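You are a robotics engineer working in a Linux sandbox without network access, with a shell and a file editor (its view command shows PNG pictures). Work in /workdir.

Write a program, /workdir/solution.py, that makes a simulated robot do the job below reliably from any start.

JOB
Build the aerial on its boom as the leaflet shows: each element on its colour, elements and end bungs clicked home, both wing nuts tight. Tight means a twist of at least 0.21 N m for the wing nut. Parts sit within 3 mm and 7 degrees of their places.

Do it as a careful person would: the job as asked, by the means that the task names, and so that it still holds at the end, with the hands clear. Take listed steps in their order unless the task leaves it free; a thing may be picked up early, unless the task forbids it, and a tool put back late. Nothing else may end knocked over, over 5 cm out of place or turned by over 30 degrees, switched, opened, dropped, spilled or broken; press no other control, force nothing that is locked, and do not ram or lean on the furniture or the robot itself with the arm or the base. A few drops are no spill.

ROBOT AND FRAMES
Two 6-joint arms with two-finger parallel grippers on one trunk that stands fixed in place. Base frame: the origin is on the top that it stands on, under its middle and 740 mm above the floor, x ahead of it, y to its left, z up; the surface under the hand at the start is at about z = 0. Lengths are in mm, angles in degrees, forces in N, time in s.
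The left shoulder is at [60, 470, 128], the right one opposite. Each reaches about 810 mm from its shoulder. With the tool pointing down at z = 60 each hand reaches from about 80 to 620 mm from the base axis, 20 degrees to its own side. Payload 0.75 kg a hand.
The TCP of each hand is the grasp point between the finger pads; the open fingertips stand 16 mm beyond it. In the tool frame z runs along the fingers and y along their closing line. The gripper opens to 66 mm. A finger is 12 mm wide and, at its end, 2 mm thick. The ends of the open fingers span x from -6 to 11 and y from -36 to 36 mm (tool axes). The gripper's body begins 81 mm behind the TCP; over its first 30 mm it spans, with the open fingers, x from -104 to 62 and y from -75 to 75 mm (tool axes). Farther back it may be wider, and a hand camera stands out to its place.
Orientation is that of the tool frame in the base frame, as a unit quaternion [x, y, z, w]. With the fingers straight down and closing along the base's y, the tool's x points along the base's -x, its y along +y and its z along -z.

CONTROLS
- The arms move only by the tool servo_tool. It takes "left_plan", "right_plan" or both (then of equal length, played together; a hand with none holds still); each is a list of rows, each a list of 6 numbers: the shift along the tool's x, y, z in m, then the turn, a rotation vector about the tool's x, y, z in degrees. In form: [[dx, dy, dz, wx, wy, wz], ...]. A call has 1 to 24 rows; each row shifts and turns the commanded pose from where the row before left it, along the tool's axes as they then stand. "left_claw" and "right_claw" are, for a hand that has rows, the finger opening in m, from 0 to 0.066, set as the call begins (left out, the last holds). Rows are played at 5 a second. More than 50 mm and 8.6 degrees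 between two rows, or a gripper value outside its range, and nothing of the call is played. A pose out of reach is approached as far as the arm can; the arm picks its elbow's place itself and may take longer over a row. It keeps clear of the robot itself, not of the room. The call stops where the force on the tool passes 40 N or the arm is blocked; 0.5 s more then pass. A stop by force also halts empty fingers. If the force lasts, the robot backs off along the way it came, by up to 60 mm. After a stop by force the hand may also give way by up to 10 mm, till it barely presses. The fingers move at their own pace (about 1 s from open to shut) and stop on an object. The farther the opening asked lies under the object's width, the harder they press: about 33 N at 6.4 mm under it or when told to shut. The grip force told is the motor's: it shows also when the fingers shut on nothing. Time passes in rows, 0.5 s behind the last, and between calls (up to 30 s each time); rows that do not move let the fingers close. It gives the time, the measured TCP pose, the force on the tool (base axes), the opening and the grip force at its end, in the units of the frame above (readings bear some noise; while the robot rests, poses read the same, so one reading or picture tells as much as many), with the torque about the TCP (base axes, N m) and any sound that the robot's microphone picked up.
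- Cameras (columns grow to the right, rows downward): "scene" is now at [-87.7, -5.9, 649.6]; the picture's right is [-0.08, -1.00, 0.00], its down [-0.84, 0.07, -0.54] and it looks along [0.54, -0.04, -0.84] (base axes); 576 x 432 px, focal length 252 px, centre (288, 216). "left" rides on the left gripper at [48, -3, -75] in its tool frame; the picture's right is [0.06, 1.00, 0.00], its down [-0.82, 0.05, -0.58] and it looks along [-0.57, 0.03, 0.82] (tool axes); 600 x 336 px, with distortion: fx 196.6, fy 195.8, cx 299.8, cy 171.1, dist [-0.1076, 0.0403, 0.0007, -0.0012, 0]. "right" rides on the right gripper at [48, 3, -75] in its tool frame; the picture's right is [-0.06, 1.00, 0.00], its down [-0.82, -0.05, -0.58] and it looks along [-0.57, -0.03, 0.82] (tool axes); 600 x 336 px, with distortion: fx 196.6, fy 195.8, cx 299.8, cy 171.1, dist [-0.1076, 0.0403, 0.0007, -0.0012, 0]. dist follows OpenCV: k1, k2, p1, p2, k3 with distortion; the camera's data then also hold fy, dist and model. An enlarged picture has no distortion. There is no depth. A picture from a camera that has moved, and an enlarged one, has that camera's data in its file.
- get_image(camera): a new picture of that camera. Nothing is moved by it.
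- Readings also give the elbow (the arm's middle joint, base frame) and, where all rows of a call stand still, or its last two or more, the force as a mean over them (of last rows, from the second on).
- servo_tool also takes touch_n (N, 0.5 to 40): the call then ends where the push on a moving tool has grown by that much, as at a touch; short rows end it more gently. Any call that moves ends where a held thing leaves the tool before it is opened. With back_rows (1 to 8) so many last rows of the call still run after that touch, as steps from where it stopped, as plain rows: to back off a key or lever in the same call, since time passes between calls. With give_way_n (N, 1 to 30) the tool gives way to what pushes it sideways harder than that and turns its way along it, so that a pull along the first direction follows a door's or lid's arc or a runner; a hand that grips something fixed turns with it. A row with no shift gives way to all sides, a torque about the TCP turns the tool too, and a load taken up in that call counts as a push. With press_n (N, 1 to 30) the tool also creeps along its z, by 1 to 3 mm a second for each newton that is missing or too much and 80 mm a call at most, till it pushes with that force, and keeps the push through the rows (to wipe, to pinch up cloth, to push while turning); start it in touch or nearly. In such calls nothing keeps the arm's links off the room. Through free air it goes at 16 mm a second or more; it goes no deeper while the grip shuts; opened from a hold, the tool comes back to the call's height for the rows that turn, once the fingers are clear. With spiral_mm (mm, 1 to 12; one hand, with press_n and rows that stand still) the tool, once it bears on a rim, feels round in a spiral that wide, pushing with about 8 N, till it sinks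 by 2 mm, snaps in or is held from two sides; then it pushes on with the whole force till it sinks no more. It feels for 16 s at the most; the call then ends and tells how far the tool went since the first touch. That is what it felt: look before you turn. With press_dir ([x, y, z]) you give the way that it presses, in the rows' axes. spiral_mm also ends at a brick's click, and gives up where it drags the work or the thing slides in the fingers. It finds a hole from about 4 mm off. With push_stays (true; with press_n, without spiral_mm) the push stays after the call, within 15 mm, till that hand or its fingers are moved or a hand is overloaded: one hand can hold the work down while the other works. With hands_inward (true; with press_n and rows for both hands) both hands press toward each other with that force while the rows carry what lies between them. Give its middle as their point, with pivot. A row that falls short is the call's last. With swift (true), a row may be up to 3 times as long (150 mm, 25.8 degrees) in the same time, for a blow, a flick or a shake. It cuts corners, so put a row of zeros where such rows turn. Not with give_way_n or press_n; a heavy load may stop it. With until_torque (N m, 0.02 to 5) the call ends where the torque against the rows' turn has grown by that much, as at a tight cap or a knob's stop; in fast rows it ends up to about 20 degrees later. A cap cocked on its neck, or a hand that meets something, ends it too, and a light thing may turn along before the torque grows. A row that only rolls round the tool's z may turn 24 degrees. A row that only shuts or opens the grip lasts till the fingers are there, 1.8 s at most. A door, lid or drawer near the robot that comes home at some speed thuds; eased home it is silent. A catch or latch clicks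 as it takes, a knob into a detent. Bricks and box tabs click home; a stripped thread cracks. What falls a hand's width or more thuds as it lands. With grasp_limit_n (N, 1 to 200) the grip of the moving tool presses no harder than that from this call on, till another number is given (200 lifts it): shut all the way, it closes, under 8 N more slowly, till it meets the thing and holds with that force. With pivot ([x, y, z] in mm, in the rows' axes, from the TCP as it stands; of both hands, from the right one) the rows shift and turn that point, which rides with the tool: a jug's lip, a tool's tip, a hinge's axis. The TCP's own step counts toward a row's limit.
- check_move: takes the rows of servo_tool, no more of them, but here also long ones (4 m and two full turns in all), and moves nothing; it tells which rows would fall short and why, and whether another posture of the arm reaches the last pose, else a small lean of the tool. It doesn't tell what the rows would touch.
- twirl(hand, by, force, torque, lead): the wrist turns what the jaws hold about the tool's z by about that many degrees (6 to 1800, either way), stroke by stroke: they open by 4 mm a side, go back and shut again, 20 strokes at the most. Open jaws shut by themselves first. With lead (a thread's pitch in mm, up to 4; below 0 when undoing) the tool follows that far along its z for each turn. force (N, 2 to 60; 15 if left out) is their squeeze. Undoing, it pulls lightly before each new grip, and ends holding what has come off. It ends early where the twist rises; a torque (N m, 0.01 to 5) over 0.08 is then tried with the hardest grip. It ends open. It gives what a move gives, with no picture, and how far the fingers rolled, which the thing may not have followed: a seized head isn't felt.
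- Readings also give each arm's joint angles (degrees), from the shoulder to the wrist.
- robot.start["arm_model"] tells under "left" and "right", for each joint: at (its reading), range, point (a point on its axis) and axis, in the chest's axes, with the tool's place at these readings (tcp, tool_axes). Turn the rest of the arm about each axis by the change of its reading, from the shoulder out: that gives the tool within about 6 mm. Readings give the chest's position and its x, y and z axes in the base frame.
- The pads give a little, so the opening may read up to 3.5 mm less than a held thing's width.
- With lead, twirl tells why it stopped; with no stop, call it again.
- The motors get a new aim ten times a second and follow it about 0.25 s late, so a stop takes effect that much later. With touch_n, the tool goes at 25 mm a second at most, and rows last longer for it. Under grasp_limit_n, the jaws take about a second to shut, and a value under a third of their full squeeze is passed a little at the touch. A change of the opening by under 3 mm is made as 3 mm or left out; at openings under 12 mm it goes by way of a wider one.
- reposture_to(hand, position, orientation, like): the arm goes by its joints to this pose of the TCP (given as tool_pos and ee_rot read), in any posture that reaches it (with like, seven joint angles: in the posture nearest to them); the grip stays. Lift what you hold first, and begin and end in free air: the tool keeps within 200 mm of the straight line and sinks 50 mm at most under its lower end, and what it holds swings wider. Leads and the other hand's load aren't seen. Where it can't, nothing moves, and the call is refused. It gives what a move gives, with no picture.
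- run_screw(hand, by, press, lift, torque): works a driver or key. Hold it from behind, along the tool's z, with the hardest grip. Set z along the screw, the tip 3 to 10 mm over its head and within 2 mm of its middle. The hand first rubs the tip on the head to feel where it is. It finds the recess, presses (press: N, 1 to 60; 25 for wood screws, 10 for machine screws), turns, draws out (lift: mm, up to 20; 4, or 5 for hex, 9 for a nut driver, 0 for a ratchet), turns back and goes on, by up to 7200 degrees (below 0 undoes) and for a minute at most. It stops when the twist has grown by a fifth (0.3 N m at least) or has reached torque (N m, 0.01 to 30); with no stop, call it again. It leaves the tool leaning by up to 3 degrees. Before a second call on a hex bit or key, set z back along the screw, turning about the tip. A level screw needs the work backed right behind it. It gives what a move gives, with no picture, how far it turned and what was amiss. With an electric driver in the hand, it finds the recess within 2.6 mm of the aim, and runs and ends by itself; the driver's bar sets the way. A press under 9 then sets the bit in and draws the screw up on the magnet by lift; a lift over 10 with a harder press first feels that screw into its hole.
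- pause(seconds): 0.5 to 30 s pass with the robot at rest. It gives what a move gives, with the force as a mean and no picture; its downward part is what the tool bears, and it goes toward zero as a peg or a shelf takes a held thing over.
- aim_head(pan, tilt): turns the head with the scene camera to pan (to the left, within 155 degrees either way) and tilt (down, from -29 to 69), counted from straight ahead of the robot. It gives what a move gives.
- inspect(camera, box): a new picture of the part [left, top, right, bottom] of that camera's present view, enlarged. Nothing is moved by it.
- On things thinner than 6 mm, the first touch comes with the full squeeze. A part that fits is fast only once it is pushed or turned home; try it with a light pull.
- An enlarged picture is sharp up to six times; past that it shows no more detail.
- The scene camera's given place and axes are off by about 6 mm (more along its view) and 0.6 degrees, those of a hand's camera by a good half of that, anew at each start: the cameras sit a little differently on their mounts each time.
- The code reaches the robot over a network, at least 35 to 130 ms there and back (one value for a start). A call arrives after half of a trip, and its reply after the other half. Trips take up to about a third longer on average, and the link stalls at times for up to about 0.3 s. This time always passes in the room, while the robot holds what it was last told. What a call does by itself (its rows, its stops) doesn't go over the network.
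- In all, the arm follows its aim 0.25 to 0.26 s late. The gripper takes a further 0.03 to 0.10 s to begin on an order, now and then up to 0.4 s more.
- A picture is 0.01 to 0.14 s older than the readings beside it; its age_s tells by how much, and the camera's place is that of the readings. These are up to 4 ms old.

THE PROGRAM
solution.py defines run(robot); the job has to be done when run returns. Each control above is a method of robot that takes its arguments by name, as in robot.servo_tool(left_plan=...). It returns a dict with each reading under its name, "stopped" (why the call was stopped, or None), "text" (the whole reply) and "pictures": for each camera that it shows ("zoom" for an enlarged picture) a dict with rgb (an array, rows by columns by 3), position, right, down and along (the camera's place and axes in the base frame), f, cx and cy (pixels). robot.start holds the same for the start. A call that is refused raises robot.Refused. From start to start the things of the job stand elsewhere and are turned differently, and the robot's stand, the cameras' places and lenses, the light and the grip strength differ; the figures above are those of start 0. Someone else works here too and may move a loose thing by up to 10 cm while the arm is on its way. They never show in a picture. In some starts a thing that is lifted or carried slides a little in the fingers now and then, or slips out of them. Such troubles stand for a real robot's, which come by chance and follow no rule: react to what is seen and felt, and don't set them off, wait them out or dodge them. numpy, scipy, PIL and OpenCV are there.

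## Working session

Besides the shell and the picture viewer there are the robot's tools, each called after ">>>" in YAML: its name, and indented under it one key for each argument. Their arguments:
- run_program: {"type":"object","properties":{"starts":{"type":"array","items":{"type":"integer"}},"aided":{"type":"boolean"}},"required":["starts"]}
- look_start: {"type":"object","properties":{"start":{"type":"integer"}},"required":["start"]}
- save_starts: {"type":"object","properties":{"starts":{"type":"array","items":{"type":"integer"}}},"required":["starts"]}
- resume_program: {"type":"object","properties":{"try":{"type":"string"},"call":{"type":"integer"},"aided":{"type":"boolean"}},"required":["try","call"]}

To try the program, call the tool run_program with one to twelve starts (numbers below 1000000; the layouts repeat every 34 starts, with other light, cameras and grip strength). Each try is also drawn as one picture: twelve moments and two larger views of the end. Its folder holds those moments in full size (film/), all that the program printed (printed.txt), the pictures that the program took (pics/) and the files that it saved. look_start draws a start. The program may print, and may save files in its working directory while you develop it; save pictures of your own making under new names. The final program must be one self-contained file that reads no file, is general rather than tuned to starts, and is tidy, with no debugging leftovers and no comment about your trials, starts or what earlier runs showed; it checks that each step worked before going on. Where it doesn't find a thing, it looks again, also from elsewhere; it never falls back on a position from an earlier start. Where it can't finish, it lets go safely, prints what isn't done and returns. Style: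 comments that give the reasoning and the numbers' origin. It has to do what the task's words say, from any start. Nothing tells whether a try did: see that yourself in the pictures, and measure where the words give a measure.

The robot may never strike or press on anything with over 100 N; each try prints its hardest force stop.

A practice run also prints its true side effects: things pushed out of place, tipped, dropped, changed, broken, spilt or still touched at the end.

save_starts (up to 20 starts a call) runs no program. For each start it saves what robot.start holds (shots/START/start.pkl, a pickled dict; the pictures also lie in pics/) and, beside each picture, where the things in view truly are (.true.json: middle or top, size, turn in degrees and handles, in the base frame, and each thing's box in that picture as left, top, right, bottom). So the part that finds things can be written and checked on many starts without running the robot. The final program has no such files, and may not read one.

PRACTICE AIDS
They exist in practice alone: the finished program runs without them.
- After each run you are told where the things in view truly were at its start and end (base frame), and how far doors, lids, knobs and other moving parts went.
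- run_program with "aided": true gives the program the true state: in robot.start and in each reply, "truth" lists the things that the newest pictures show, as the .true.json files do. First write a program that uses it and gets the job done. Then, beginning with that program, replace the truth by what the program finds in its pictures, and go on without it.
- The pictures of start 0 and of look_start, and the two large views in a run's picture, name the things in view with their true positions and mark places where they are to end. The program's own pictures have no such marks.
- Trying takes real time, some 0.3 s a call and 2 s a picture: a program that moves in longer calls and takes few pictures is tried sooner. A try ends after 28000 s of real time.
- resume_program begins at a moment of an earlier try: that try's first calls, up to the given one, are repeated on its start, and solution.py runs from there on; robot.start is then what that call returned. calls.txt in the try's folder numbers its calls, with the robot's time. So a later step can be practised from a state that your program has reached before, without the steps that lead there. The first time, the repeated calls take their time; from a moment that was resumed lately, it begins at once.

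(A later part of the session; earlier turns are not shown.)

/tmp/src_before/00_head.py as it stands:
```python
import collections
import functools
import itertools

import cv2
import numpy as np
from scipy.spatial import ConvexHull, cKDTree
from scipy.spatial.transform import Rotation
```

```bash
cd /workdir && ls && wc -l src/*.py && cat src/00_head.py src/10_frames.py
```

```text
__pycache__
exp
pics
runs
shots
solution.py
src
start0
tools
    10 src/00_head.py
    54 src/10_frames.py
   119 src/20_shape.py
   287 src/30_parts.py
   245 src/40_view.py
   267 src/50_arm.py
   225 src/60_plan.py
   211 src/65_survey.py
   292 src/70_bench.py
   319 src/80_fit.py
   128 src/85_nuts.py
   311 src/90_job.py
  2468 total
import collections
import copy
import functools
import itertools

import cv2
import numpy as np
from scipy.spatial import ConvexHull, cKDTree
from scipy.spatial.transform import Rotation


# ---------------------------------------------------------------------------------------------
# Frames: 4 x 4 matrices, in mm and degrees
# ---------------------------------------------------------------------------------------------

def shift(x=0.0, y=0.0, z=0.0):
    frame = np.eye(4)
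    frame[:3, 3] = x, y, z
    return frame


def turn(x=0.0, y=0.0, z=0.0):
    """The frame turned by the rotation vector (x, y, z)."""
    frame = np.eye(4)
    frame[:3, :3] = cv2.Rodrigues(np.radians([x, y, z], dtype=float))[0]
    return frame


def inv(frame):
    back = np.eye(4)
    back[:3, :3] = frame[:3, :3].T
    back[:3, 3] = -frame[:3, :3].T @ frame[:3, 3]
    return back


def carry(frame, points):
    return np.asarray(points, float) @ frame[:3, :3].T + frame[:3, 3]


def gap(frame, goal):
    """Shift and rotation vector, in base axes, that take one frame to another."""
    rotation = Rotation.from_matrix(goal[:3, :3] @ frame[:3, :3].T)
    return np.r_[goal[:3, 3] - frame[:3, 3], rotation.as_rotvec(degrees=True)]


def nudge(frame, step):
    """The frame moved by a gap: turned about its own origin, then shifted."""
    moved = turn(*step[3:]) @ frame
    moved[:3, 3] = frame[:3, 3] + step[:3]
    return moved


def apart(frame, goal):
    """Distance and angle between two frames."""
    step = gap(frame, goal)
    return np.linalg.norm(step[:3]), np.linalg.norm(step[3:])


def raised(frame, height):
    return shift(z=height) @ frame


DOWN = turn(y=180)                  # fingers straight down, closing along the base's y
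```

```bash
cd /workdir && cat src/50_arm.py
```

```text
# ---------------------------------------------------------------------------------------------
# An arm: its kinematics, its camera, and moves that allow for the friction in its joints
# ---------------------------------------------------------------------------------------------

# Links from robot.start["arm_model"]; the upper arm is cranked by 59.55 mm at the elbow.
UPPER_ARM, FOREARM, WRIST_TO_TCP = np.array([59.55, 0, 300]), 300.0, 199.7
# Its joint ranges, less a few degrees for corrections. The elbow stays 10 degrees from straight
# and the wrist's pitch 15 degrees from its singularity.
JOINT_LOW = np.array([-170, -99, 21, -170, 15, -171])
JOINT_HIGH = np.array([170, 66, 170, 170, 121, 171])
# A joint trails its aim by about this much before it moves, in degrees. It is set a little under
# what was measured: too little only costs another step, too much would make the joint hunt.
DEAD_BAND = np.array([0.1, 0.7, 0.25, 0.1, 0.13, 0.12])
# N m for each degree that a joint is held back from its aim, from pressing on the table.
STIFFNESS = np.radians([150, 270, 320, 40, 120, 10])
STILL = [0.0] * 6


def forward(joints):
    """The tool's pose in the shoulder's frame."""
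    return (turn(z=joints[0]) @ turn(y=joints[1]) @ shift(*UPPER_ARM) @ turn(y=joints[2])
            @ shift(z=FOREARM) @ turn(z=joints[3]) @ turn(y=joints[4]) @ turn(z=joints[5])
            @ shift(z=WRIST_TO_TCP))


def backward(poses):
    """Joint angles, elbow up, for one such pose or an array of them; NaN out of reach."""
    x, y, z = np.moveaxis(poses[..., :3, 3] - WRIST_TO_TCP * poses[..., :3, 2], -1, 0)
    upper, crank = np.linalg.norm(UPPER_ARM), np.arctan2(UPPER_ARM[0], UPPER_ARM[2])
    cosine = (x * x + y * y + z * z - upper ** 2 - FOREARM ** 2) / (2 * upper * FOREARM)
    bend = np.arccos(np.where(abs(cosine) < 1, cosine, np.nan))
    swing = np.arctan2(y, x)
    lean = (np.arctan2(np.hypot(x, y), z)
            - np.arctan2(FOREARM * np.sin(bend), upper + FOREARM * np.cos(bend)))
    # The tool's axes as the forearm sees them give the wrist's three angles.
    ahead, left, up = np.moveaxis(poses[..., :3, :3], -2, 0)
    c, s, cp, sp = (f(a)[..., None] for a in (swing, lean + bend) for f in (np.cos, np.sin))
    ahead, left = c * ahead + s * left, c * left - s * ahead
    ahead, up = cp * ahead - sp * up, sp * ahead + cp * up
    return np.degrees(np.stack([swing, lean - crank, bend + crank,
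                                np.arctan2(left[..., 2], ahead[..., 2]),
                                np.arccos(np.clip(up[..., 2], -1, 1)),
                                np.arctan2(up[..., 1], -up[..., 0])], -1))


def leeway(joints):
    """Degrees left to the nearest joint limit; negative for a pose that can't be taken."""
    return np.nan_to_num(np.minimum(joints - JOINT_LOW, JOINT_HIGH - joints).min(-1), nan=-99.0)


def row_between(start, end):
    step = gap(np.eye(4), inv(start) @ end)
    return [float(v) for v in np.r_[step[:3] / 1000, step[3:]]]


class Trouble(Exception):
    """A step did not go as planned."""


class Arm:
    """`pose` is where the tool truly is: the readings, corrected by 18 calibrated `errors`
    (the joints' zeros, the shoulder's frame and the tool's frame)."""

    def __init__(self, robot, side):
        self.robot, self.side = robot, side
        self.sign = 1 if side == "left" else -1
        self.shoulder = shift(60, 470 * self.sign, 128.1)
        self.errors = np.zeros(18)
        self.held = None                            # the part in the fingers
        self.grip = None                            # its pose in the tool's frame
        self.width = 0.0                            # and the opening at which it was taken
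        self.aim = None                             # the joints' aims, while the arm pushes
        self.wound = np.zeros(6)                    # what they have not followed of small moves
        self.clicked = False                        # set when something is heard to snap home
        # The camera's place is reported for its nominal mount. Unlike the tool's position it
        # carries no bias, which is how that bias is found.
        self.bias = np.zeros(3)
        self.note(robot.start)
        self.lens = robot.start["pictures"][side]
        camera = View(self.lens).frame
        self.nominal = inv(self.read) @ camera
        self.nominal[:3, 3] = 48.0, -2.9 * self.sign, -74.7
        self.bias = (self.read @ self.nominal - camera)[:3, 3]
        self.mount = self.nominal
        self.note(robot.start)

    def note(self, reply):
        self.reply = reply
        self.read = shift(*reply[self.side + "_tool_pos"] - self.bias)
        self.read[:3, :3] = Rotation.from_quat(reply[self.side + "_ee_rot"]).as_matrix()
        self.joints = backward(inv(self.shoulder) @ self.read)
        self.opening = reply[self.side + "_gripper_width"]
        self.force = np.array(reply.get(self.side + "_mean force", reply[self.side + "_wrist_force"]))
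        self.clicked |= any(word in (reply.get("heard") or "") for word in ("snap", "click"))
        return reply

    def pose_at(self, joints, errors=None):
        errors = self.errors if errors is None else errors
        return (nudge(self.shoulder, errors[6:12]) @ forward(joints + errors[:6])
                @ nudge(np.eye(4), errors[12:]))

    def joints_for(self, poses):
        return backward(inv(nudge(self.shoulder, self.errors[6:12])) @ poses
                        @ inv(nudge(np.eye(4), self.errors[12:]))) - self.errors[:6]

    @property
    def pose(self):
        return self.pose_at(self.joints)

    @property
    def empty(self):
        """Whether the fingers have shut past the width at which they took a part."""
        return self.opening < max(1.5, self.width - 8)

    def play(self, rows, opening=None, **options):
        """Plays any number of rows; gives why it was stopped, or None."""
        if opening is not None:
            options[self.side + "_claw"] = float(np.clip(opening, 0, 66)) / 1000
        for k in range(0, len(rows), 24):
            options[self.side + "_plan"] = rows[k:k + 24]
            reply = self.note(self.robot.servo_tool(**options))
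            why = reply["stopped"] or next((key for key in reply if "out of reach" in key), None)
            if why:
                return why
        return None

    def follow(self, path, **options):
        """Runs through joint angles, each aim set ahead of its joint by the dead band.

        The last row takes that lead away again, or the arm would creep on while it rests."""
        joints, lead, aims = self.joints, np.zeros(6), [self.joints]
        for onward in path:
            lead = np.clip(lead + (onward - joints) / 0.15, -1, 1)
            joints = onward
            aims.append(joints + lead * DEAD_BAND)
        poses = [forward(aim) for aim in aims + [aims[-1], aims[-1], joints]]
        stopped = self.play([row_between(a, b) for a, b in zip(poses, poses[1:])], **options)
        stuck = (abs(self.joints - aims[0]) < 0.6) & (not stopped)
        self.wound = np.where(stuck, self.wound + joints - self.joints, 0)
        return stopped

    def line(self, start, goal, stride=24.0):
        """Joint angles along a straight line. With the leads a row stays under the 50 mm and
        8.6 degrees that are allowed."""
        step, (distance, angle) = gap(start, goal), apart(start, goal)
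        count = int(max(distance / stride, angle / 5)) + 1
        return [self.joints_for(nudge(start, step * (k + 1) / count)) for k in range(count)]

    @staticmethod
    def sweep(start, goal):
        """Joint angles that change evenly, which keeps the wrist within its range."""
        fine = [forward(joints) for joints in np.linspace(start, goal, 13)]
        steps = np.array([apart(a, b) for a, b in zip(fine, fine[1:])])
        return list(np.linspace(start, goal, int(12 * (steps / (26, 5.5)).max()) + 2)[1:])

    def run_path(self, path, **options):
        if leeway(np.array(path)).min() < -4:
            raise Trouble("out of reach")
        stopped = self.follow(path, **options)
        if stopped:
            raise Trouble(stopped)

    def move(self, goal, stride=24.0, **options):
        self.run_path(self.line(self.pose, goal, stride), **options)

    def settle(self, goal, across=0.6, height=1.2, strict=True):
        """Each correction scatters by about 0.7 mm, so it is repeated till one lands close.

        Against something solid the corrections would only add up to a push; friction alone shows
        as up to 8 N. What they add up to within the dead bands is taken back at the end, or it
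        would throw the next move off by up to 6 mm."""
        for attempt in range(10):
            miss, slack = gap(self.pose, goal), 1 + attempt / 10
            if np.linalg.norm(self.force) > 13:
                self.relieve()
                break
            if (np.hypot(*miss[:2]) < across * slack and abs(miss[2]) < height * slack
                    and np.linalg.norm(miss[3:]) < across * slack + 0.2):
                break
            self.move(goal, 8.0)
        if (abs(self.wound) > DEAD_BAND / 3 + 0.05).any() and UNWIND: #DBG
        #REAL if (abs(self.wound) > DEAD_BAND / 3 + 0.05).any():
            self.draw_back(self.joints + self.wound)
        if strict and np.linalg.norm(miss[:3]) > 4 + height:
            raise Trouble("something is in the way of the %s hand" % self.side)

    def aim_for(self, goal, force, torque=(0, 0, 0)):
        """The joints' aims that push toward `goal` with a force at the fingertips: each lies as
        far ahead as its joint gives under its share. An aim that is merely moved on along the
        push would slew the soft arm sideways by half of that way."""
        joints = self.joints_for(goal)
        tips = self.pose_at(joints) @ shift(*FINGERTIPS)
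        rates = np.array([gap(tips, self.pose_at(joints + 0.01 * step) @ shift(*FINGERTIPS))
                          for step in np.eye(6)]) / 0.01
        give = (np.degrees(rates[:, :3] / 1000) @ force + rates[:, 3:] @ torque) / STIFFNESS
        return joints + give + np.clip(give, -DEAD_BAND, DEAD_BAND)

    def push(self, goal, force):
        return strain({self: self.aim_for(goal, force)})

    def draw_back(self, aim):
        """Takes the joints' aims from where they are reckoned to be to where the joints are."""
        self.aim = aim
        strain({self: self.joints})
        self.aim = None

    def relieve(self):
        """Takes the load off a blocked arm: each aim goes back by what its joint has given."""
        for _ in range(3):
            if np.linalg.norm(self.force) > 8:
                self.draw_back(self.aim_for(self.pose, -0.8 * self.force))

    def open_to(self, opening, **options):
        self.play([STILL] * 7, opening, **options)      # the fingers need up to 1.4 s

    def picture(self, box):
        """An enlarged picture, with its camera put where it truly is."""
        view = View(self.robot.inspect(camera=self.side, box=box)["pictures"]["zoom"])
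        view.joints = backward(inv(self.shoulder) @ view.frame @ inv(self.nominal))
        view.tool = self.pose_at(view.joints)
        view.frame = view.tool @ self.mount
        return view

    def picture_of(self, points):
        return self.picture(framing(self.lens, self.pose @ self.mount, points, 3 / 4))

    def calibrate_mount(self):
        """The fingers show where the camera sits: it may be 8 mm off, mostly along its view."""
        steps = []
        for opening in (40, 66):
            self.open_to(opening)
            view, fingers = self.picture([150, 84, 450, 252]), Shape(finger_solids(self.opening))
            view.frame = self.nominal
            guesses = [slide(view, fingers, shift(*depth * view.frame[:3, 2]), 8)[0][1]
                       for depth in (-5, 0, 5)]
            fit = best(refine([view], fingers, guess, np.eye(4), (4, 4, 4, .3, .3, .3), (16, 8, 4, 3))
                       for guess in guesses)
            steps.append(gap(np.eye(4), fit.pose))
        self.mount = inv(nudge(np.eye(4), np.mean(steps, 0))) @ self.nominal


def strain(aims):
    """Moves the aims of one or both arms, in step, while they push. Gives the reply."""
    spans = {arm: (arm.joints if arm.aim is None else arm.aim, aim) for arm, aim in aims.items()}
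    count = 1 + int(max(max(np.array(apart(forward(start), forward(aim))) / (4, 2))
                        for start, aim in spans.values()))
    plans = {}
    for arm, span in spans.items():
        poses = [forward(joints) for joints in np.linspace(*span, min(count, 21) + 1)]
        plans[arm.side + "_plan"] = [row_between(*pair) for pair in zip(poses, poses[1:])] + [STILL] * 3
    reply = next(iter(aims)).robot.servo_tool(**plans)
    for arm, aim in aims.items():
        arm.note(reply)
        arm.wound = np.zeros(6)
        arm.aim = None if reply["stopped"] else aim     # a stop puts the aim where the arm is
    return reply


def ease(*arms):
    """Ends a push. An arm springs back a little as it is relieved, so its aim follows twice."""
    for _ in range(2):
        if any(arm.aim is not None for arm in arms):
            strain({arm: arm.joints for arm in arms})
    for arm in arms:
        arm.aim = None
```

```bash
cd /workdir && cat src/80_fit.py
```

```text
# ---------------------------------------------------------------------------------------------
# Fitting the parts to the boom, which lies loose in its cradle and slides along it at 1 N
# ---------------------------------------------------------------------------------------------

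# Places tried for a hole that has 0.8 mm of play on its stud, in three rounds.
PECKS = [[0 * Z, *ring(0 * Z, UP, 1.2, 6)], [0 * Z, *ring(0 * Z, UP, 1.6, 8)], ring(0 * Z, UP, 2.6, 12)]
PUSHES = (4, 10, 15, 20, 24, 27, 30)        # N; push fits go home at 5 to about 25


class Fitter(Bench):

    def slide_boom(self, way):
        self.boom.pose = self.boom.pose @ shift(x=way)
        for part in self.parts:
            if part.seat is not None:
                part.pose = self.boom.pose @ part.seat

    def way_to_middle(self, most):
        """The shift, of `most` mm at most, toward the middle of the boom's play. The cradle's
        posts are in the way of the reflector's foot from -7 mm on, of the white element from 11."""
        slid = (inv(self.cradle.pose) @ self.boom.pose)[0, 3]
        return np.clip(2 - slid, -most, most) * self.boom.pose[:3, 0]

    def aerial(self, parts):
        return joined([(self.boom.shape, np.eye(4))] + [(part.shape, part.seat) for part in parts])

    def see_boom(self, arm, point, reach=8, needed=True):
        """The boom's pose as this hand sees it round a point of it, true to 0.3 mm there.

        The mounted parts hide much of it, so they help to find it; but as some of them have
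        play, the last fit is of the boom alone."""
        guess = self.boom.pose
        view = arm.picture_of(carry(guess, point + box(70 + 2 * reach, 50, (-20, 10))))
        near = [part for part in self.parts
                if part.seat is not None and abs(part.seat[0, 3] - point[0]) < 120]

        def fit_from(shape, start, deviations, reaches):
            lever = leverage(guess[:3, :3] @ (shape.middle - point))
            spread = lever @ local_spread(guess, deviations) @ lever.T
            return refine([view], shape, start, start, spread, reaches)

        self.hide_behind(view, arm, self.boom, *near)
        aerial = self.aerial(near)
        fit = best(fit_from(aerial, guess @ shift(x, y), (3, 3, 1, .5, .4, .5), (12, 6, 3))
                   for x in range(-reach, reach + 1, 2) for y in (-1.5, 1.5))
        print('  aerial', round(fit.support, 2), carry(inv(guess) @ fit.pose, point) - point, gap(guess, fit.pose)[3:]) #DBG
        if fit.support < CHANCE:
            if needed:
                raise Trouble("the boom can't be made out")
            return guess
        view.blockers += [(part.shape, fit.pose @ part.seat, 0.5) for part in near]
        fit = fit_from(self.boom.shape, fit.pose, (.7, .7, .5, .3, .3, .3), (4, 3))
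        debug_view(view, [(self.boom.shape, fit.pose)], 'boom %.2f' % fit.support); print('  boom', round(fit.support, 2), carry(inv(guess) @ fit.pose, point) - point, gap(guess, fit.pose)[3:]) #DBG
        if fit.support < CHANCE and not needed:
            return guess
        self.slide_boom((carry(inv(guess) @ fit.pose, point) - point)[0])
        return fit.pose

    def see_stud(self, arm, tip, rough):
        """The boom's pose as the tip of a stud alone gives it, true to 0.2 mm: the holes round it
        have play. Its height stays as calibrated, since that is what the camera tells worst."""
        stud = Shape([stud_solid(tip[0], tip[2])])
        guess = shift(*(carry(rough, tip) - carry(self.boom.pose, tip))[:2]) @ self.boom.pose
        view = arm.picture_of(carry(guess, tip + box(24, 24, (-10, 0))))
        self.hide_behind(view, arm, self.boom)
        fit = locate([view], stud, [guess], 8, (2, 2, .01, .01, .01, .01), keep=3, restarts=0)
        debug_view(view, [(stud, fit.pose)], 'stud %.2f' % fit.support); print('  stud', round(fit.support, 2), gap(guess, fit.pose)[:3]) #DBG
        if fit.support < CHANCE:
            raise Trouble("the stud can't be made out")
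        self.slide_boom((inv(self.boom.pose) @ fit.pose)[0, 3])
        return fit.pose

    def see_seated(self, arm, part, place):
        view = arm.picture_of(carry(place, box(80, 80, (-5, 25))))
        self.hide_behind(view, arm, part)
        fit = locate([view], part.shape, [place], 8, (3, 3, 3, 2, 2, 4))
        debug_view(view, [(part.shape, fit.pose)], 'seat %.2f' % fit.support); print('  seat', part.name, round(fit.support, 2), gap(place, fit.pose)) #DBG
        return fit

    def stations(self, part, seat, grip):
        """The tool's poses on the last of the way to a seat. A peg or stud is sighted from 32 mm
        to one side, where the part does not hide it and the camera looks nearly straight down."""
        tool = self.boom.pose @ seat @ inv(grip)
        if part.home.tip is None:
            inward = self.boom.pose[:3, :3] @ seat[:3, 2]
            return [shift(*-22 * inward + 6 * Z) @ tool, tool]
        over = raised(tool, part.home.tip + 9 - seat[2, 3])
        return [shift(*tool[:3, :2] @ (-32, 8) * (1, 1, 0)) @ over, over, tool]

    def seat_for(self, arm, part, grip, things):
        """The seat that this arm reaches most easily with this grip among `things`, or None."""
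        things = [thing for thing in things if thing not in (part, self.boom, self.cradle)]
        tall = Obstacles(things, above=62)      # the fingers work over all that is lower
        loose = Obstacles([thing for thing in things if thing.seat is None])
        width, easiest, most = abs(carry(grip, part.shape.solids[0])[:, 1]).max() * 2, None, 3
        for seat in part.home.seats:
            tools = self.stations(part, seat, grip)
            ease = min(leeway(arm.joints_for(np.array(tools))).min(), 30)
            if ease > most and tools[0][2, 2] < -0.85 and all(
                    tall.arm_clear(arm, tool, width + 10, 4) and loose.clear(part.shape, tool @ grip, 6)
                    for tool in tools):
                easiest, most = seat, ease
        if easiest is not None and part.home.tip is None:
            return easiest if self.boom_hold(self.other(arm), easiest[0, 3], things) else None
        return easiest

    def sight(self, arm, seat):
        """Carries the held part over its peg or stud; gives the seat's pose in the base frame."""
        tip = np.array([seat[0, 3], 0, arm.held.home.tip])
        boom = self.see_boom(arm, tip, needed=not arm.held.on_stud)
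        if arm.held.on_stud:
            boom = self.see_stud(arm, tip, boom)
        for under in self.on_top(tip[2]):
            # The bare boom bears out up to 0.4 of such a part's edges, the part itself over 0.55.
            if self.see_seated(arm, under, boom @ under.seat).support < 0.46:
                raise Trouble("the %s is no longer on its stud" % under.name)
        arm.move(raised(boom @ seat, tip[2] + 9 - seat[2, 3]) @ inv(arm.grip), 8.0)
        return boom @ seat

    def approach(self, arm):
        """Brings the held part to the first station of a seat, and gives that seat. If the part
        has swung in the fingers on the way, the seat and the station are chosen anew."""
        part = arm.held
        for _ in range(3):
            seat = self.seat_for(arm, part, arm.grip, self.things.values())
            if seat is None:
                break
            station = self.stations(part, seat, arm.grip)[0]
            distance, angle = apart(arm.pose, station)
            if distance < 45 and angle < 25:
                arm.move(station, 8.0)
            else:
                self.travel(arm, station)
            if not self.check_grip(arm):
                break
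            if apart(station, self.stations(part, seat, arm.grip)[0])[1] < 6:
                return seat
        raise Trouble("the %s can't be mounted as it is held" % part.name)

    @staticmethod
    def short_of(arm, place):
        """How far the held part still has to go down."""
        return (arm.pose @ arm.grip)[2, 3] - place[2, 3]

    def clip_on(self, arm, seat, _):
        """An element's legs meet the boom 9 mm over its seat and its peg 4 mm over it. If it
        stays that high, more force would only drive it up between the fingers."""
        if carry(seat @ inv(arm.grip), FINGERTIPS)[2] < BOOM_TOP + 1:
            raise Trouble("the %s sits too deep in the fingers" % arm.held.name)
        place = self.sight(arm, seat)
        tool = place @ inv(arm.grip)
        arm.move(raised(tool, 12), 4.0)
        arm.settle(raised(tool, 12), 0.5, 1.2)
        arm.move(tool, 2.0)
        for force in PUSHES:
            high = self.short_of(arm, place) > (7 if force < 20 else 3.5)
            if arm.clicked or arm.reply["stopped"] or force > 4 and high:
                break
            arm.push(tool, -force * Z)
            print('  push', force, gap(tool, arm.pose), arm.force, arm.clicked) #DBG
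        ease(arm)
        arm.relieve()
        return arm.clicked

    def peck(self, arm, place, entry, offsets):
        """Lowers the held part from just over its stud's tip, which it meets `entry` above its
        place, till it has gone 4 mm past that. Gives the place at which it did, or None."""
        for tried in (shift(*offset) @ place for offset in offsets):
            tool = tried @ inv(arm.grip)
            arm.move(raised(tool, entry + 3), 4.0)
            arm.settle(raised(tool, entry + 3), 0.45, 1.2)
            arm.move(raised(tool, entry - 7), 2.0)
            print('  peck', (tried - place)[:2, 3], gap(tool, arm.pose), 'past entry', round(entry - gap(tool, arm.pose)[2], 1), arm.force) #DBG
            if self.short_of(arm, place) > entry - 4 and arm.force[2] < 10:
                arm.push(raised(tool, entry - 7), -3 * Z)       # only the joints may have stuck
                ease(arm)
                print('   push', gap(tool, arm.pose), arm.force) #DBG
            if self.short_of(arm, place) < entry - 4:
                return tried
            arm.relieve()
        return None

    def slip_on(self, arm, seat, attempt):
        """Lowers a part over a stud, and presses it down with 4 N."""
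        entry = arm.held.home.tip - arm.held.home.roof - seat[2, 3]
        place = self.peck(arm, self.sight(arm, seat), entry, PECKS[attempt])
        grip = arm.grip
        if place is None or not self.check_grip(arm):
            return False
        # The hand also sinks where the part has only slid or tipped in the fingers.
        if apart(grip, arm.grip)[0] > 3 or grip[:3, 2] @ arm.grip[:3, 2] < np.cos(np.radians(10)):
            return False
        if arm.held.name == "reflector":        # it draws the boom along by the stud
            way = self.way_to_middle(20)
            arm.move(shift(*way) @ arm.pose, 2.0)
            self.slide_boom(way @ self.boom.pose[:3, 0])
            place = shift(*way) @ place
            print('  centred', way, gap(place @ inv(grip), arm.pose), arm.force) #DBG
        # From here the stud guides the part, so the hand goes straight down from where it is.
        tool = place @ inv(grip)
        while self.short_of(arm, place) > 4 and arm.force[2] < 15:
            arm.move(raised(tool, max(0, self.short_of(arm, place) - 14)), 3.0)
            print('  down', gap(tool, arm.pose), arm.force) #DBG
        arm.relieve()
        arm.push(tool, -4 * Z)
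        print('  push', gap(tool, arm.pose), arm.force) #DBG
        down = self.short_of(arm, place) < 3
        ease(arm)
        return down

    def boom_hold(self, arm, busy, things):
        """A hold on the boom from above, well away from the other hand's work at x = `busy`."""
        obstacles = Obstacles([thing for thing in things if thing not in (self.boom, self.cradle)])
        choice = [hold for x in (120, 150, 95, 30, 0, 180, -30)
                  for hold in holds((-np.sign(busy) * x, 0, 33), Y, -Z, 15, leans=(15, -15))]
        for hold in sorted(choice, key=lambda hold: hold.use == "free"):
            tool = self.boom.pose @ hold.tool
            if leeway(arm.joints_for(tool)) > 8 and obstacles.can_take(arm, tool, hold, 6):
                return hold
        return None

    def hold_boom(self, arm, busy):
        hold = self.boom_hold(arm, busy, [thing for thing in self.things.values()
                                          if thing is not self.other(arm).held])
        if hold is None:
            raise Trouble("the %s hand can't get at the boom" % arm.side)
        self.travel(arm, self.boom.pose @ hold.tool @ shift(z=-30), opening=15 + PLAY)
        tool = self.see_boom(arm, carry(hold.tool, FINGERTIPS) + 12 * Z) @ hold.tool
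        arm.move(tool, 8.0)
        arm.settle(tool, 0.5, 1.5)
        arm.open_to(0)
        if not 10 < arm.opening < 18:
            raise Trouble("the %s hand missed the boom" % arm.side)

    def plug_in(self, arm, seat, _):
        """The helper holds the boom against the push. The spigot is 10 mm long."""
        helper, inward = self.other(arm), self.boom.pose[:3, :3] @ seat[:3, 2]
        end = np.array([np.sign(seat[0, 3]) * BOOM_END, 0, BOOM_AXIS])
        self.hold_boom(helper, end[0])
        arm.note(helper.reply)
        for back in (20, 13):
            tool = self.see_boom(arm, end, 8 if back > 15 else 0) @ seat @ inv(arm.grip)
            arm.move(shift(*-back * inward) @ tool, 4.0)
            arm.settle(shift(*-back * inward) @ tool, 0.5, 0.6)
        arm.move(shift(*-5 * inward) @ tool, 1.5)
        print('  in', gap(tool, arm.pose)) #DBG
        helper.note(arm.reply)
        brace = helper.pose
        for force in PUSHES:
            entered = (gap(arm.pose, tool) + gap(brace, helper.pose))[:3] @ inward < 8.5
            if arm.clicked or arm.reply["stopped"] or force > 15 and not entered:
                break
            strain({arm: arm.aim_for(tool, force * inward),
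                    helper: helper.aim_for(brace, -force * inward - 2 * Z)})
            print('  push', force, gap(tool, arm.pose), gap(brace, helper.pose), arm.force, helper.force, arm.clicked) #DBG
        ease(arm, helper)
        arm.relieve()
        helper.note(arm.reply)
        self.slide_boom(gap(brace, helper.pose)[:3] @ self.boom.pose[:3, 0])
        if not arm.clicked:
            arm.move(shift(*-20 * inward) @ tool, 4.0)
        helper.open_to(15 + PLAY)
        helper.move(helper.pose @ shift(z=-LOOK_BACK), 10.0)
        arm.note(helper.reply)
        return arm.clicked

    def mount(self, arm):
        part = arm.held
        fitting = (self.slip_on if part.on_stud else
                   self.plug_in if part.home.tip is None else self.clip_on)
        arm.clicked = False
        for attempt in range(len(PECKS)):
            seat = self.approach(arm)
            if fitting(arm, seat, attempt):
                self.let_go(arm, 30)
                return self.check_seat(arm, part, seat)
            self.lift_off(arm)
        raise Trouble("the %s does not go home" % part.name)

    def lift_off(self, arm):
        """Draws the held part straight up off any peg or stud."""
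        arm.relieve()
        part, pose = arm.held, inv(self.boom.pose) @ arm.pose @ arm.grip
        if part.home.tip is not None and abs(pose[1, 3]) < 30 and pose[2, 3] < part.home.tip + 5:
            arm.move(raised(arm.pose, part.home.tip + 10 - pose[2, 3]), 4.0)

    def check_seat(self, arm, part, seat):
        """Sees the part and the boom from the same place, so that the arm's errors drop out.

        What has clicked is home, and a wing nut sits askew till it is turned. Any other part is
        either round its stud or, to be beside it, 15 mm away at least. Depth is what the camera
        tells worst, and no part can sit too low, so only a part that sits high is off."""
        part.seat = seat
        self.slide_boom(0)
        point = np.array([np.clip(seat[0, 3], -BOOM_END, BOOM_END), 0, BOOM_TOP])
        for _ in range(2):
            place = self.see_boom(arm, point, 4, needed=False) @ seat
            if arm.clicked or "nut" in part.name:
                return
            fit = self.see_seated(arm, part, place)
            miss = gap(place, fit.pose)
            if (fit.support > SEEN and np.hypot(*miss[:2]) < 7 and -8 < miss[2] < 3
                    and np.linalg.norm(miss[3:]) < 7):
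                return
            arm.move(arm.pose @ shift(z=-30), 10.0)
        part.lose()
        if fit.support > SEEN:
            self.take_back(arm, part, fit.pose)
        raise Trouble("the %s is not in its place" % part.name)

    def take_back(self, arm, part, pose):
        """Takes a part again, in the grip that has just let it go."""
        tool = pose @ inv(arm.grip)
        arm.move(tool, 6.0)
        arm.settle(tool, 0.8, 1.0)
        arm.open_to(0)
        arm.held, part.pose = part, pose
```

```bash
cd /workdir && cat src/85_nuts.py src/90_job.py
```

```text
# ---------------------------------------------------------------------------------------------
# Wing nuts: the fingertips, one each side of the boss, push the wings round like a fork
# ---------------------------------------------------------------------------------------------

FORK = 19.0             # the opening: 2.7 mm clear of the boss on each side
STROKE = 160.0          # the wrist rolls from this far one way to as far the other
# The twist grows by 0.009 N m a degree once the nut is down. The reading holds 0.03 N m of the
# wrist's friction and 0.04 of noise, so twice the 0.21 that is asked leaves no doubt.
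SNUG, TIGHT = 0.12, 0.42


class Fork:
    """A hand that rolls about the axis of its last joint, round a nut on its stud. The other
    joints stay at rest meanwhile, so their friction holds the hand in place.

    Beside the reflector's upright there is no room for that unless the hand leans away."""

    def __init__(self, arm, nut, lean):
        self.arm, self.nut, self.axis = arm, nut, turn(*lean) @ DOWN
        self.offset = np.zeros(3)       # from the nut's axis; the boom follows the fork
        # The lowest corner of a fingertip, 13.6 mm out, stays 2.5 mm over the nut's foot.
        self.depth = 11 - 2.5 - 13.6 * np.sin(np.radians(np.linalg.norm(lean))) - FINGERTIPS[2]
        self.axis = self.axis @ turn(z=-arm.joints_for(self.pose(0))[5])

    def pose(self, roll, back=0.0):
        """`roll` is the wrist's angle. The hand's axis crosses the nut's at the wings' middle."""
        return (shift(*carry(self.nut.pose, 11 * Z) + self.offset) @ self.axis @ turn(z=roll)
                @ shift(z=self.depth - back) @ nudge(np.eye(4), self.arm.errors[12:]))

    def fits(self, obstacles):
        return all(obstacles.arm_clear(self.arm, self.pose(roll, back), FORK + 5, 2)
                   for roll in np.linspace(-STROKE, STROKE, 17) for back in (0, 25))

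    def entry(self):
        """The first roll at which the fingers come down between the wings."""
        wings = (inv(self.pose(0)) @ self.nut.pose)[:2, 0]
        return (np.degrees(np.arctan2(wings[1], wings[0])) + STROKE) % 180 - STROKE

    def roll_to(self, end, step, **options):
        """Gives why it was stopped, if it was."""
        angle = end - self.arm.joints[5]
        count = int(abs(angle) / step) + 1
        stopped = self.arm.play([STILL[:5] + [float(angle / count)]] * count + [STILL], **options)
        if stopped and "force" in stopped:
            raise Trouble(stopped)
        return stopped or ""

    def twist(self):
        reply = self.arm.note(self.arm.robot.pause(seconds=0.5))
        return abs(self.arm.pose[:3, 2] @ reply[self.arm.side + "_torque"])

    def squeeze_tight(self):
        """A loose fork rides up over the wings at 0.3 N m; shut on the boss it does not. The
        middle of the fingers goes on the nut's axis now, so that both wings bear alike."""
        arm = self.arm
        arm.open_to(0)
        while arm.joints[5] < STROKE:
            before = arm.joints[5]
            arm.move(self.pose(before + 6) @ shift(-FINGERTIPS[0]), 2.0)
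            print('   twist', arm.joints[5].round(), round(self.twist(), 2), arm.opening, arm.force, gap(self.pose(arm.joints[5]) @ shift(-2.3), arm.pose)) #DBG
            if self.twist() > TIGHT and self.twist() > TIGHT - 0.03:
                return True
            if arm.joints[5] < before + 1:
                break
        return False

    def withdraw(self):
        """Comes off the wings first, lest they lift the boom by their friction."""
        self.roll_to(self.arm.joints[5] - 20, 10.0)
        self.arm.move(self.pose(self.arm.joints[5], 25), 8.0)


class Screwer(Fitter):

    def fork_for(self, nut):
        """The most upright fork that has room, by the nearer arm if it can."""
        obstacles = self.obstacles(nut, self.boom, above=nut.pose[2, 3] + 4)
        arms = sorted(self.arms, key=lambda arm: apart(arm.shoulder, nut.pose)[0])
        for lean, arm, bearing in itertools.product((0, 12, 16, 20, 25), arms, (0, 30, -30, 180)):
            about = (self.boom.pose @ turn(z=bearing))[:3, 1]
            fork = Fork(arm, nut, -lean * about)
            if np.isfinite(fork.axis).all() and fork.fits(obstacles):
                print('  fork', arm.side, lean, bearing) #DBG
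                return fork
        raise Trouble("no hand has room to turn the %s" % nut.name)

    def see_nut(self, arm, nut):
        """A nut on its stud shows how its wings stand, and where the boom has slid to."""
        for _ in range(2):
            view = arm.picture_of(carry(nut.pose, box(56, 56, (-5, 25))))
            self.hide_behind(view, arm, nut, self.boom)
            fit = locate([view], nut.shape, [nut.pose @ turn(z=yaw) for yaw in range(0, 180, 12)], 8,
                         (3, 3, 2, 0.5, 0.5, 8), keep=6)
            debug_view(view, [(nut.shape, fit.pose)], 'nut %.2f' % fit.support); print('  nut %.2f' % fit.support, carry(inv(self.boom.pose), fit.pose[:3, 3]), 'yaw %.0f' % np.degrees(np.arctan2(fit.pose[1, 0], fit.pose[0, 0]))) #DBG
            if fit.support > SEEN:
                self.slide_boom((inv(self.boom.pose) @ fit.pose)[0, 3] - nut.seat[0, 3])
                nut.pose = fit.pose
                return
            arm.move(arm.pose @ shift(z=-20), 8.0)
        nut.lose()
        raise Trouble("the %s is not on its stud" % nut.name)

    def tighten(self, nut):
        """Half a turn a stroke; a nut has about six turns to go."""
        fork = self.fork_for(nut)
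        arm = fork.arm
        self.call_on(arm)
        self.travel(arm, fork.pose(0, 45), opening=FORK + 4)
        arm.move(fork.pose(0, 25), 8.0)
        for _ in range(26):
            self.see_nut(arm, nut)
            fork.offset = self.way_to_middle(5) / 5
            entry = fork.entry()
            fork.roll_to(entry, 23.0, opening=FORK)
            for back in (18, 0):
                arm.move(fork.pose(entry, back), 6.0)
                arm.settle(fork.pose(entry, back), 1.0, 1.2 + back / 10)
            snug = "torque" in fork.roll_to(STROKE, 8.0, until_torque=SNUG)
            print('  stroke', round(entry), arm.joints[5].round(), snug, gap(fork.pose(arm.joints[5]), arm.pose)) #DBG
            tight = snug and fork.squeeze_tight()
            if snug:
                arm.open_to(FORK + 4)
            fork.withdraw()
            if tight:
                return self.see_nut(arm, nut)
        raise Trouble("the %s does not come tight" % nut.name)


# ---------------------------------------------------------------------------------------------
# The job: look, choose the next move, make it, and look again
# ---------------------------------------------------------------------------------------------

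HEAD_AIMS = ((-8, 58), (15, 52), (-30, 52))     # the first takes in all that the arms reach
ELBOW_ROOM = Kind(Shape([(rod((0, 0, 0), (0, 0, 30), 60), "")]), spacing=8.0)


class Builder(Screwer):

    # --- finding things ---

    def find_bench(self):
        for arm in self.arms:
            self.park(arm)
        leaflet = self.things["leaflet"]
        for aim in HEAD_AIMS:
            self.head.aim(*aim)
            views = [self.head.picture_of(patch) for patch in PATCHES]
            self.boom.pose = self.cradle.pose = find_boom(self.head, views, self.stand)
            leaflet.pose = find_leaflet(self.head, leaflet)
            if self.boom.pose is not None and leaflet.pose is not None:
                break
        else:
            raise Trouble("the boom and the leaflet are not to be found")
        self.seek(self.head, views)
        for arm in self.arms:
            self.calibrate(arm)
        if self.missing():
            self.look_round()

    def missing(self):
        return [part for part in self.parts if part.pose is None]

    def seek(self, camera, views):
        search(camera, views, self.missing(), self.things.values())

    def behind_others(self, view, *but):
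        view = copy.copy(view)
        view.blockers = [(ROBOT_FEET, np.eye(4), 0.0)] + [
            (thing.shape, thing.pose, 2.0) for thing in self.things.values()
            if thing not in but and thing.pose is not None]
        return view

    def see_slide(self):
        """A mishap can slide the boom farther than a hand looks for it. For a small slide the
        hands' own measure is the better one."""
        mounted = [part for part in self.parts if part.seat is not None]
        view = self.head.picture_of(carry(self.boom.pose, box(560, 130, (0, 90))))
        view, aerial = self.behind_others(view, self.boom, *mounted), self.aerial(mounted)
        spread = local_spread(self.boom.pose, (2, .7, .7, .1, .1, .1))
        fit = best(refine([view], aerial, guess, guess, spread, (3, 2))
                   for guess in (self.boom.pose @ shift(x) for x in range(-18, 19, 3)))
        way = (inv(self.boom.pose) @ fit.pose)[0, 3]
        debug_view(view, [(aerial, fit.pose)], 'slide %.2f' % fit.support); print('  slide', round(fit.support, 2), gap(self.boom.pose, fit.pose), round((inv(self.cradle.pose) @ self.boom.pose)[0, 3], 1)) #DBG
        if fit.support > SEEN and abs(way) > 3:
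            self.slide_boom(way)

    def support_on_stud(self, part):
        """How well the scene camera bears out that a part is on its stud."""
        place = self.boom.pose @ part.home.seats[0]
        view = self.head.picture_of(carry(place, box(*zip(part.shape.low - 15, part.shape.high + 15))))
        fit = locate([self.behind_others(view, part)], part.shape, [place], 6, (3, 3, 3, 1, 1, 2))
        debug_view(view, [(part.shape, fit.pose)], 'on stud %.2f' % fit.support); print('  on stud', part.name, round(fit.support, 2), gap(place, fit.pose)) #DBG
        return fit.support

    def is_gone(self, part, views):
        """A part on the table is known by its colour, one on a stud by its edges."""
        if part.seat is not None:
            return part in self.on_top(part.home.tip) and self.support_on_stud(part) < CHANCE
        share = painted_share([self.behind_others(view, part) for view in views], part, part.pose)
        return share is not None and share < 0.3

    def survey(self):
        """Anything loose may have been moved meanwhile: what is gone is searched for."""
        for arm in self.arms:
            self.park(arm)
        self.see_slide()
        views = [self.head.picture_of(patch) for patch in PATCHES]
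        for view in views:
            view.masks = paint_masks(view)
        lost = set(self.missing())
        for part in self.parts:
            if part in lost:                    # a hand may have failed to see it on its stud
                seat = part.home.seats[0]
                if (part.on_stud and "nut" not in part.name and part is self.undone()[0]
                        and part.last_seen is not None and part.last_seen[2] > BOOM_AXIS
                        and self.support_on_stud(part) > 0.55):
                    part.pose, part.seat, part.fallen = self.boom.pose @ seat, seat, False
            elif self.is_gone(part, views):
                print('  gone', part.name) #DBG
                part.lose()
        self.seek(self.head, views)
        if set(self.missing()) - lost:
            self.look_round()

    def look_round(self):
        """The hands look where the scene camera can't: behind the boom and the robot's feet."""
        behind = self.boom.pose[0, 3] - 10
        for x, y, yaw in ((behind, 110, 0), (260, 470, 180), (behind, 400, 0), (130, 130, 0)):
            for arm in self.arms[::-1]:
                tool = shift(x, y * arm.sign, 200) @ turn(z=yaw) @ DOWN
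                tool = next((tool @ turn(z=roll) for roll in (0, 20, -20)
                             if leeway(arm.joints_for(tool @ turn(z=roll))) > 0), None)
                if not self.missing() or tool is None:
                    continue
                self.call_on(arm)
                path = self.way_to(arm, tool)
                if path is not None:
                    arm.run_path(path, opening=66)
                    view = arm.picture([110, 0, 490, 213])
                    self.hide_behind(view, arm, *self.things.values())
                    self.seek(arm, [view])

    def look_closely(self, part):
        """The scene camera may be wrong by some mm, or about the way a small part lies."""
        height = max(110, carry(part.pose, part.shape.corners)[:, 2].max() + 45)
        tools = [shift(*part.middle[:2], height) @ turn(z=yaw) @ DOWN @ turn(y=lean)
                 for lean in (0, 25) for yaw in range(0, 360, 45)]
        for arm, tool in sorted(itertools.product(self.arms, tools),
                                key=lambda pair: -min(leeway(pair[0].joints_for(pair[1])), 10)):
            if self.way_to(arm, tool) is not None:
                self.call_on(arm)
                self.travel(arm, tool, opening=66)
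                if not self.spot(arm, part, 18):
                    part.lose(mirage=True)
                return

    def find(self, part):
        """Looks again, then from elsewhere, and at last also where it seemed to be in vain."""
        self.survey()
        if part.pose is None:
            self.look_round()
        if part.pose is None:
            part.mirages = []
            self.survey()
        if part.pose is not None and part.fallen:
            self.look_closely(part)
        if part.pose is None:
            raise Trouble("the %s is not to be found" % part.name)

    # --- choosing a move ---

    def built(self, parts):
        """Stand-ins for these parts as they will be once they are mounted."""
        ghosts = [Thing(part.name, part.kind) for part in parts if part.seat is None]
        for ghost in ghosts:
            ghost.seat = self.things[ghost.name].home.seats[0]
            ghost.pose = self.boom.pose @ ghost.seat
        return ghosts

    def trapped(self, part):
        """Whether the parts that come before this one would keep the hands from it."""
        ghosts = self.built(self.parts[:self.parts.index(part)])
        if Obstacles(ghosts).tree.query(part.middle)[0] > part.shape.radius + 120:
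            return False
        fixed = [thing for thing in self.things.values() if thing.seat is not None or not thing.home]
        route = Route(self.arms, part, Obstacles(fixed + ghosts), 6)
        return not any(route.liftable(*taking) for taking in route.takings()
                       if route.grips[taking[0]][1].use != "drag")

    def move_of(self, part, making_way_for=None, without=()):
        """The next move of a part toward its seat, or aside if it is making way for another."""
        things = [thing for thing in self.things.values() if thing is not part and thing not in without]
        later, among = None, things
        if making_way_for is not None:
            ghosts = self.built(self.parts[:self.parts.index(part)])
            among = [thing for thing in things if thing.seat is not None or not thing.home]
            later = Obstacles(things + ghosts + self.elbow_room(making_way_for))
        for margin in (5, 2):
            move = Route(self.arms, part, Obstacles(things), margin, later).next_move(
                self.boom.pose @ part.home.seats[0],
                lambda arm, grip: self.seat_for(arm, part, grip, among) is not None)
            if move is not None:
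                return move
        return None

    @staticmethod
    def elbow_room(part):
        """A stand-in for the space that a hand needs round a part."""
        room = Thing("room", ELBOW_ROOM)
        room.pose = shift(*part.middle[:2])
        return [room]

    def next_move(self, part, making_way_for=None, waiting=()):
        """Gives a part and its move: this part, or else the loose one that is in its way."""
        move = self.move_of(part, making_way_for)
        if move is not None:
            return part, move
        places = np.array([part.middle, carry(self.boom.pose @ part.home.seats[0], part.shape.middle)])
        others = [other for other in self.parts if other.seat is None and other.pose is not None
                  and other is not part]
        room = {other: other.shape.distance(carry(inv(other.pose), places)).min() for other in others}
        others = sorted((other for other in others if room[other] < part.shape.radius + 150), key=room.get)
        for count, other in enumerate(others):
            if other not in waiting and self.move_of(part, making_way_for, others[:count + 1]):
                return self.next_move(other, part, (*waiting, part))
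        raise Trouble("no hand can get at the %s" % part.name)

    def choose(self, part):
        """Parts that would be trapped are put aside first, while they can still be reached."""
        if part.home.tip is not None:
            for other in self.parts[self.parts.index(part) + 1:]:
                if other.pose is not None and other.seat is None and self.trapped(other):
                    try:
                        return self.next_move(other, other)
                    except Trouble:
                        pass                # there may be room for it when more is mounted
        try:
            return self.next_move(part)
        except Trouble:
            for other in self.parts:
                other.tries.clear()
            self.look_closely(part)
            raise

    # --- making it ---

    def recover(self):
        """Draws the hands back from whatever they were at, and puts down what they hold."""
        ease(*self.arms)
        for arm in self.arms:
            arm.note(self.robot.pause(seconds=0.5))
            arm.relieve()
            if arm.held is not None and arm.empty:
                arm.held.pose = arm.pose @ arm.grip
                arm.held.lose()
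                arm.held = None
            if arm.held is not None:
                self.lift_off(arm)
            elif arm.pose[2, 3] < 130:
                arm.open_to(arm.opening + 8)
                arm.move(arm.pose @ shift(z=-30), 8.0)
        for arm in self.arms:
            part = arm.held
            if part is not None:
                self.check_grip(arm)
                part.pose = arm.pose @ arm.grip
                place = Route(self.arms, part, self.obstacles(), 2).place_for_held(arm)
                if place is None:
                    raise Trouble("there is no room to put the %s down" % part.name)
                self.put_down(arm, place)

    def undone(self):
        return [part for part in self.parts if not part.done]

    def advance(self, part):
        """Makes the next move toward fitting a part, unless an earlier one has come off."""
        if part.seat is None:
            self.find(part)
            if part is not self.undone()[0] or part.seat is not None:
                return
            moved, move = self.choose(part)
            print('MOVE', self.robot.n, moved.name, move.arm.side, [h is move.hold for h in moved.kind.holds].index(True), move.hold.use, moved.middle.round(), 'mount' if move.put is None else move.put[:2, 3].round()) #DBG
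            self.take(move, moved)
            if move.put is not None:
                if move.arm.held is not None:
                    self.put_down(move.arm, move.put)
                return
            self.mount(move.arm)
        if "nut" in part.name:
            self.tighten(part)
        part.done = True

    def build(self):
        """Each part may take 30 moves, and 9 of them may go wrong. A ValueError is a pose that
        has no solution."""
        moves, troubles, upset = collections.Counter(), collections.Counter(), False
        while self.undone():
            part = self.undone()[0]
            moves[part] += 1
            if moves[part] > 30 or troubles[part] > 9:
                raise Trouble("the %s can't be fitted" % part.name)
            if troubles[part] > DEBUG_TROUBLES: raise Trouble('debug limit') #DBG
            try:
                if upset:
                    self.recover()
                upset = False
                save_state(self, self.robot) #DBG
                self.advance(part)
            except (Trouble, self.robot.Refused, ValueError) as trouble:
                print("Trying again:", trouble)
                if not isinstance(trouble, Trouble): __import__('traceback').print_exc(file=__import__('sys').stdout) #DBG
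                troubles[part] += 1
                upset = True

    def finish(self):
        """Leaves the hands empty and clear."""
        for step in (self.recover, *(functools.partial(self.park, arm) for arm in self.arms)):
            try:
                step()
            except (Trouble, self.robot.Refused, ValueError) as trouble:
                print("While clearing away:", trouble)


def run(robot):
    robot = Spy(robot) #DBG
    builder = load_state(robot, RESUME) if RESUME else Builder(robot) #DBG
    #REAL builder = Builder(robot)
    try:
        if not RESUME: builder.find_bench() #DBG
        #REAL builder.find_bench()
        builder.build()
    except (Trouble, robot.Refused, ValueError) as trouble:
        print("Stopped:", trouble)
    builder.finish()
    save_state(builder, robot) #DBG
    left = [part.name for part in builder.undone()]
    print("Not done: " + ", ".join(left) if left else "The aerial is built.")
```

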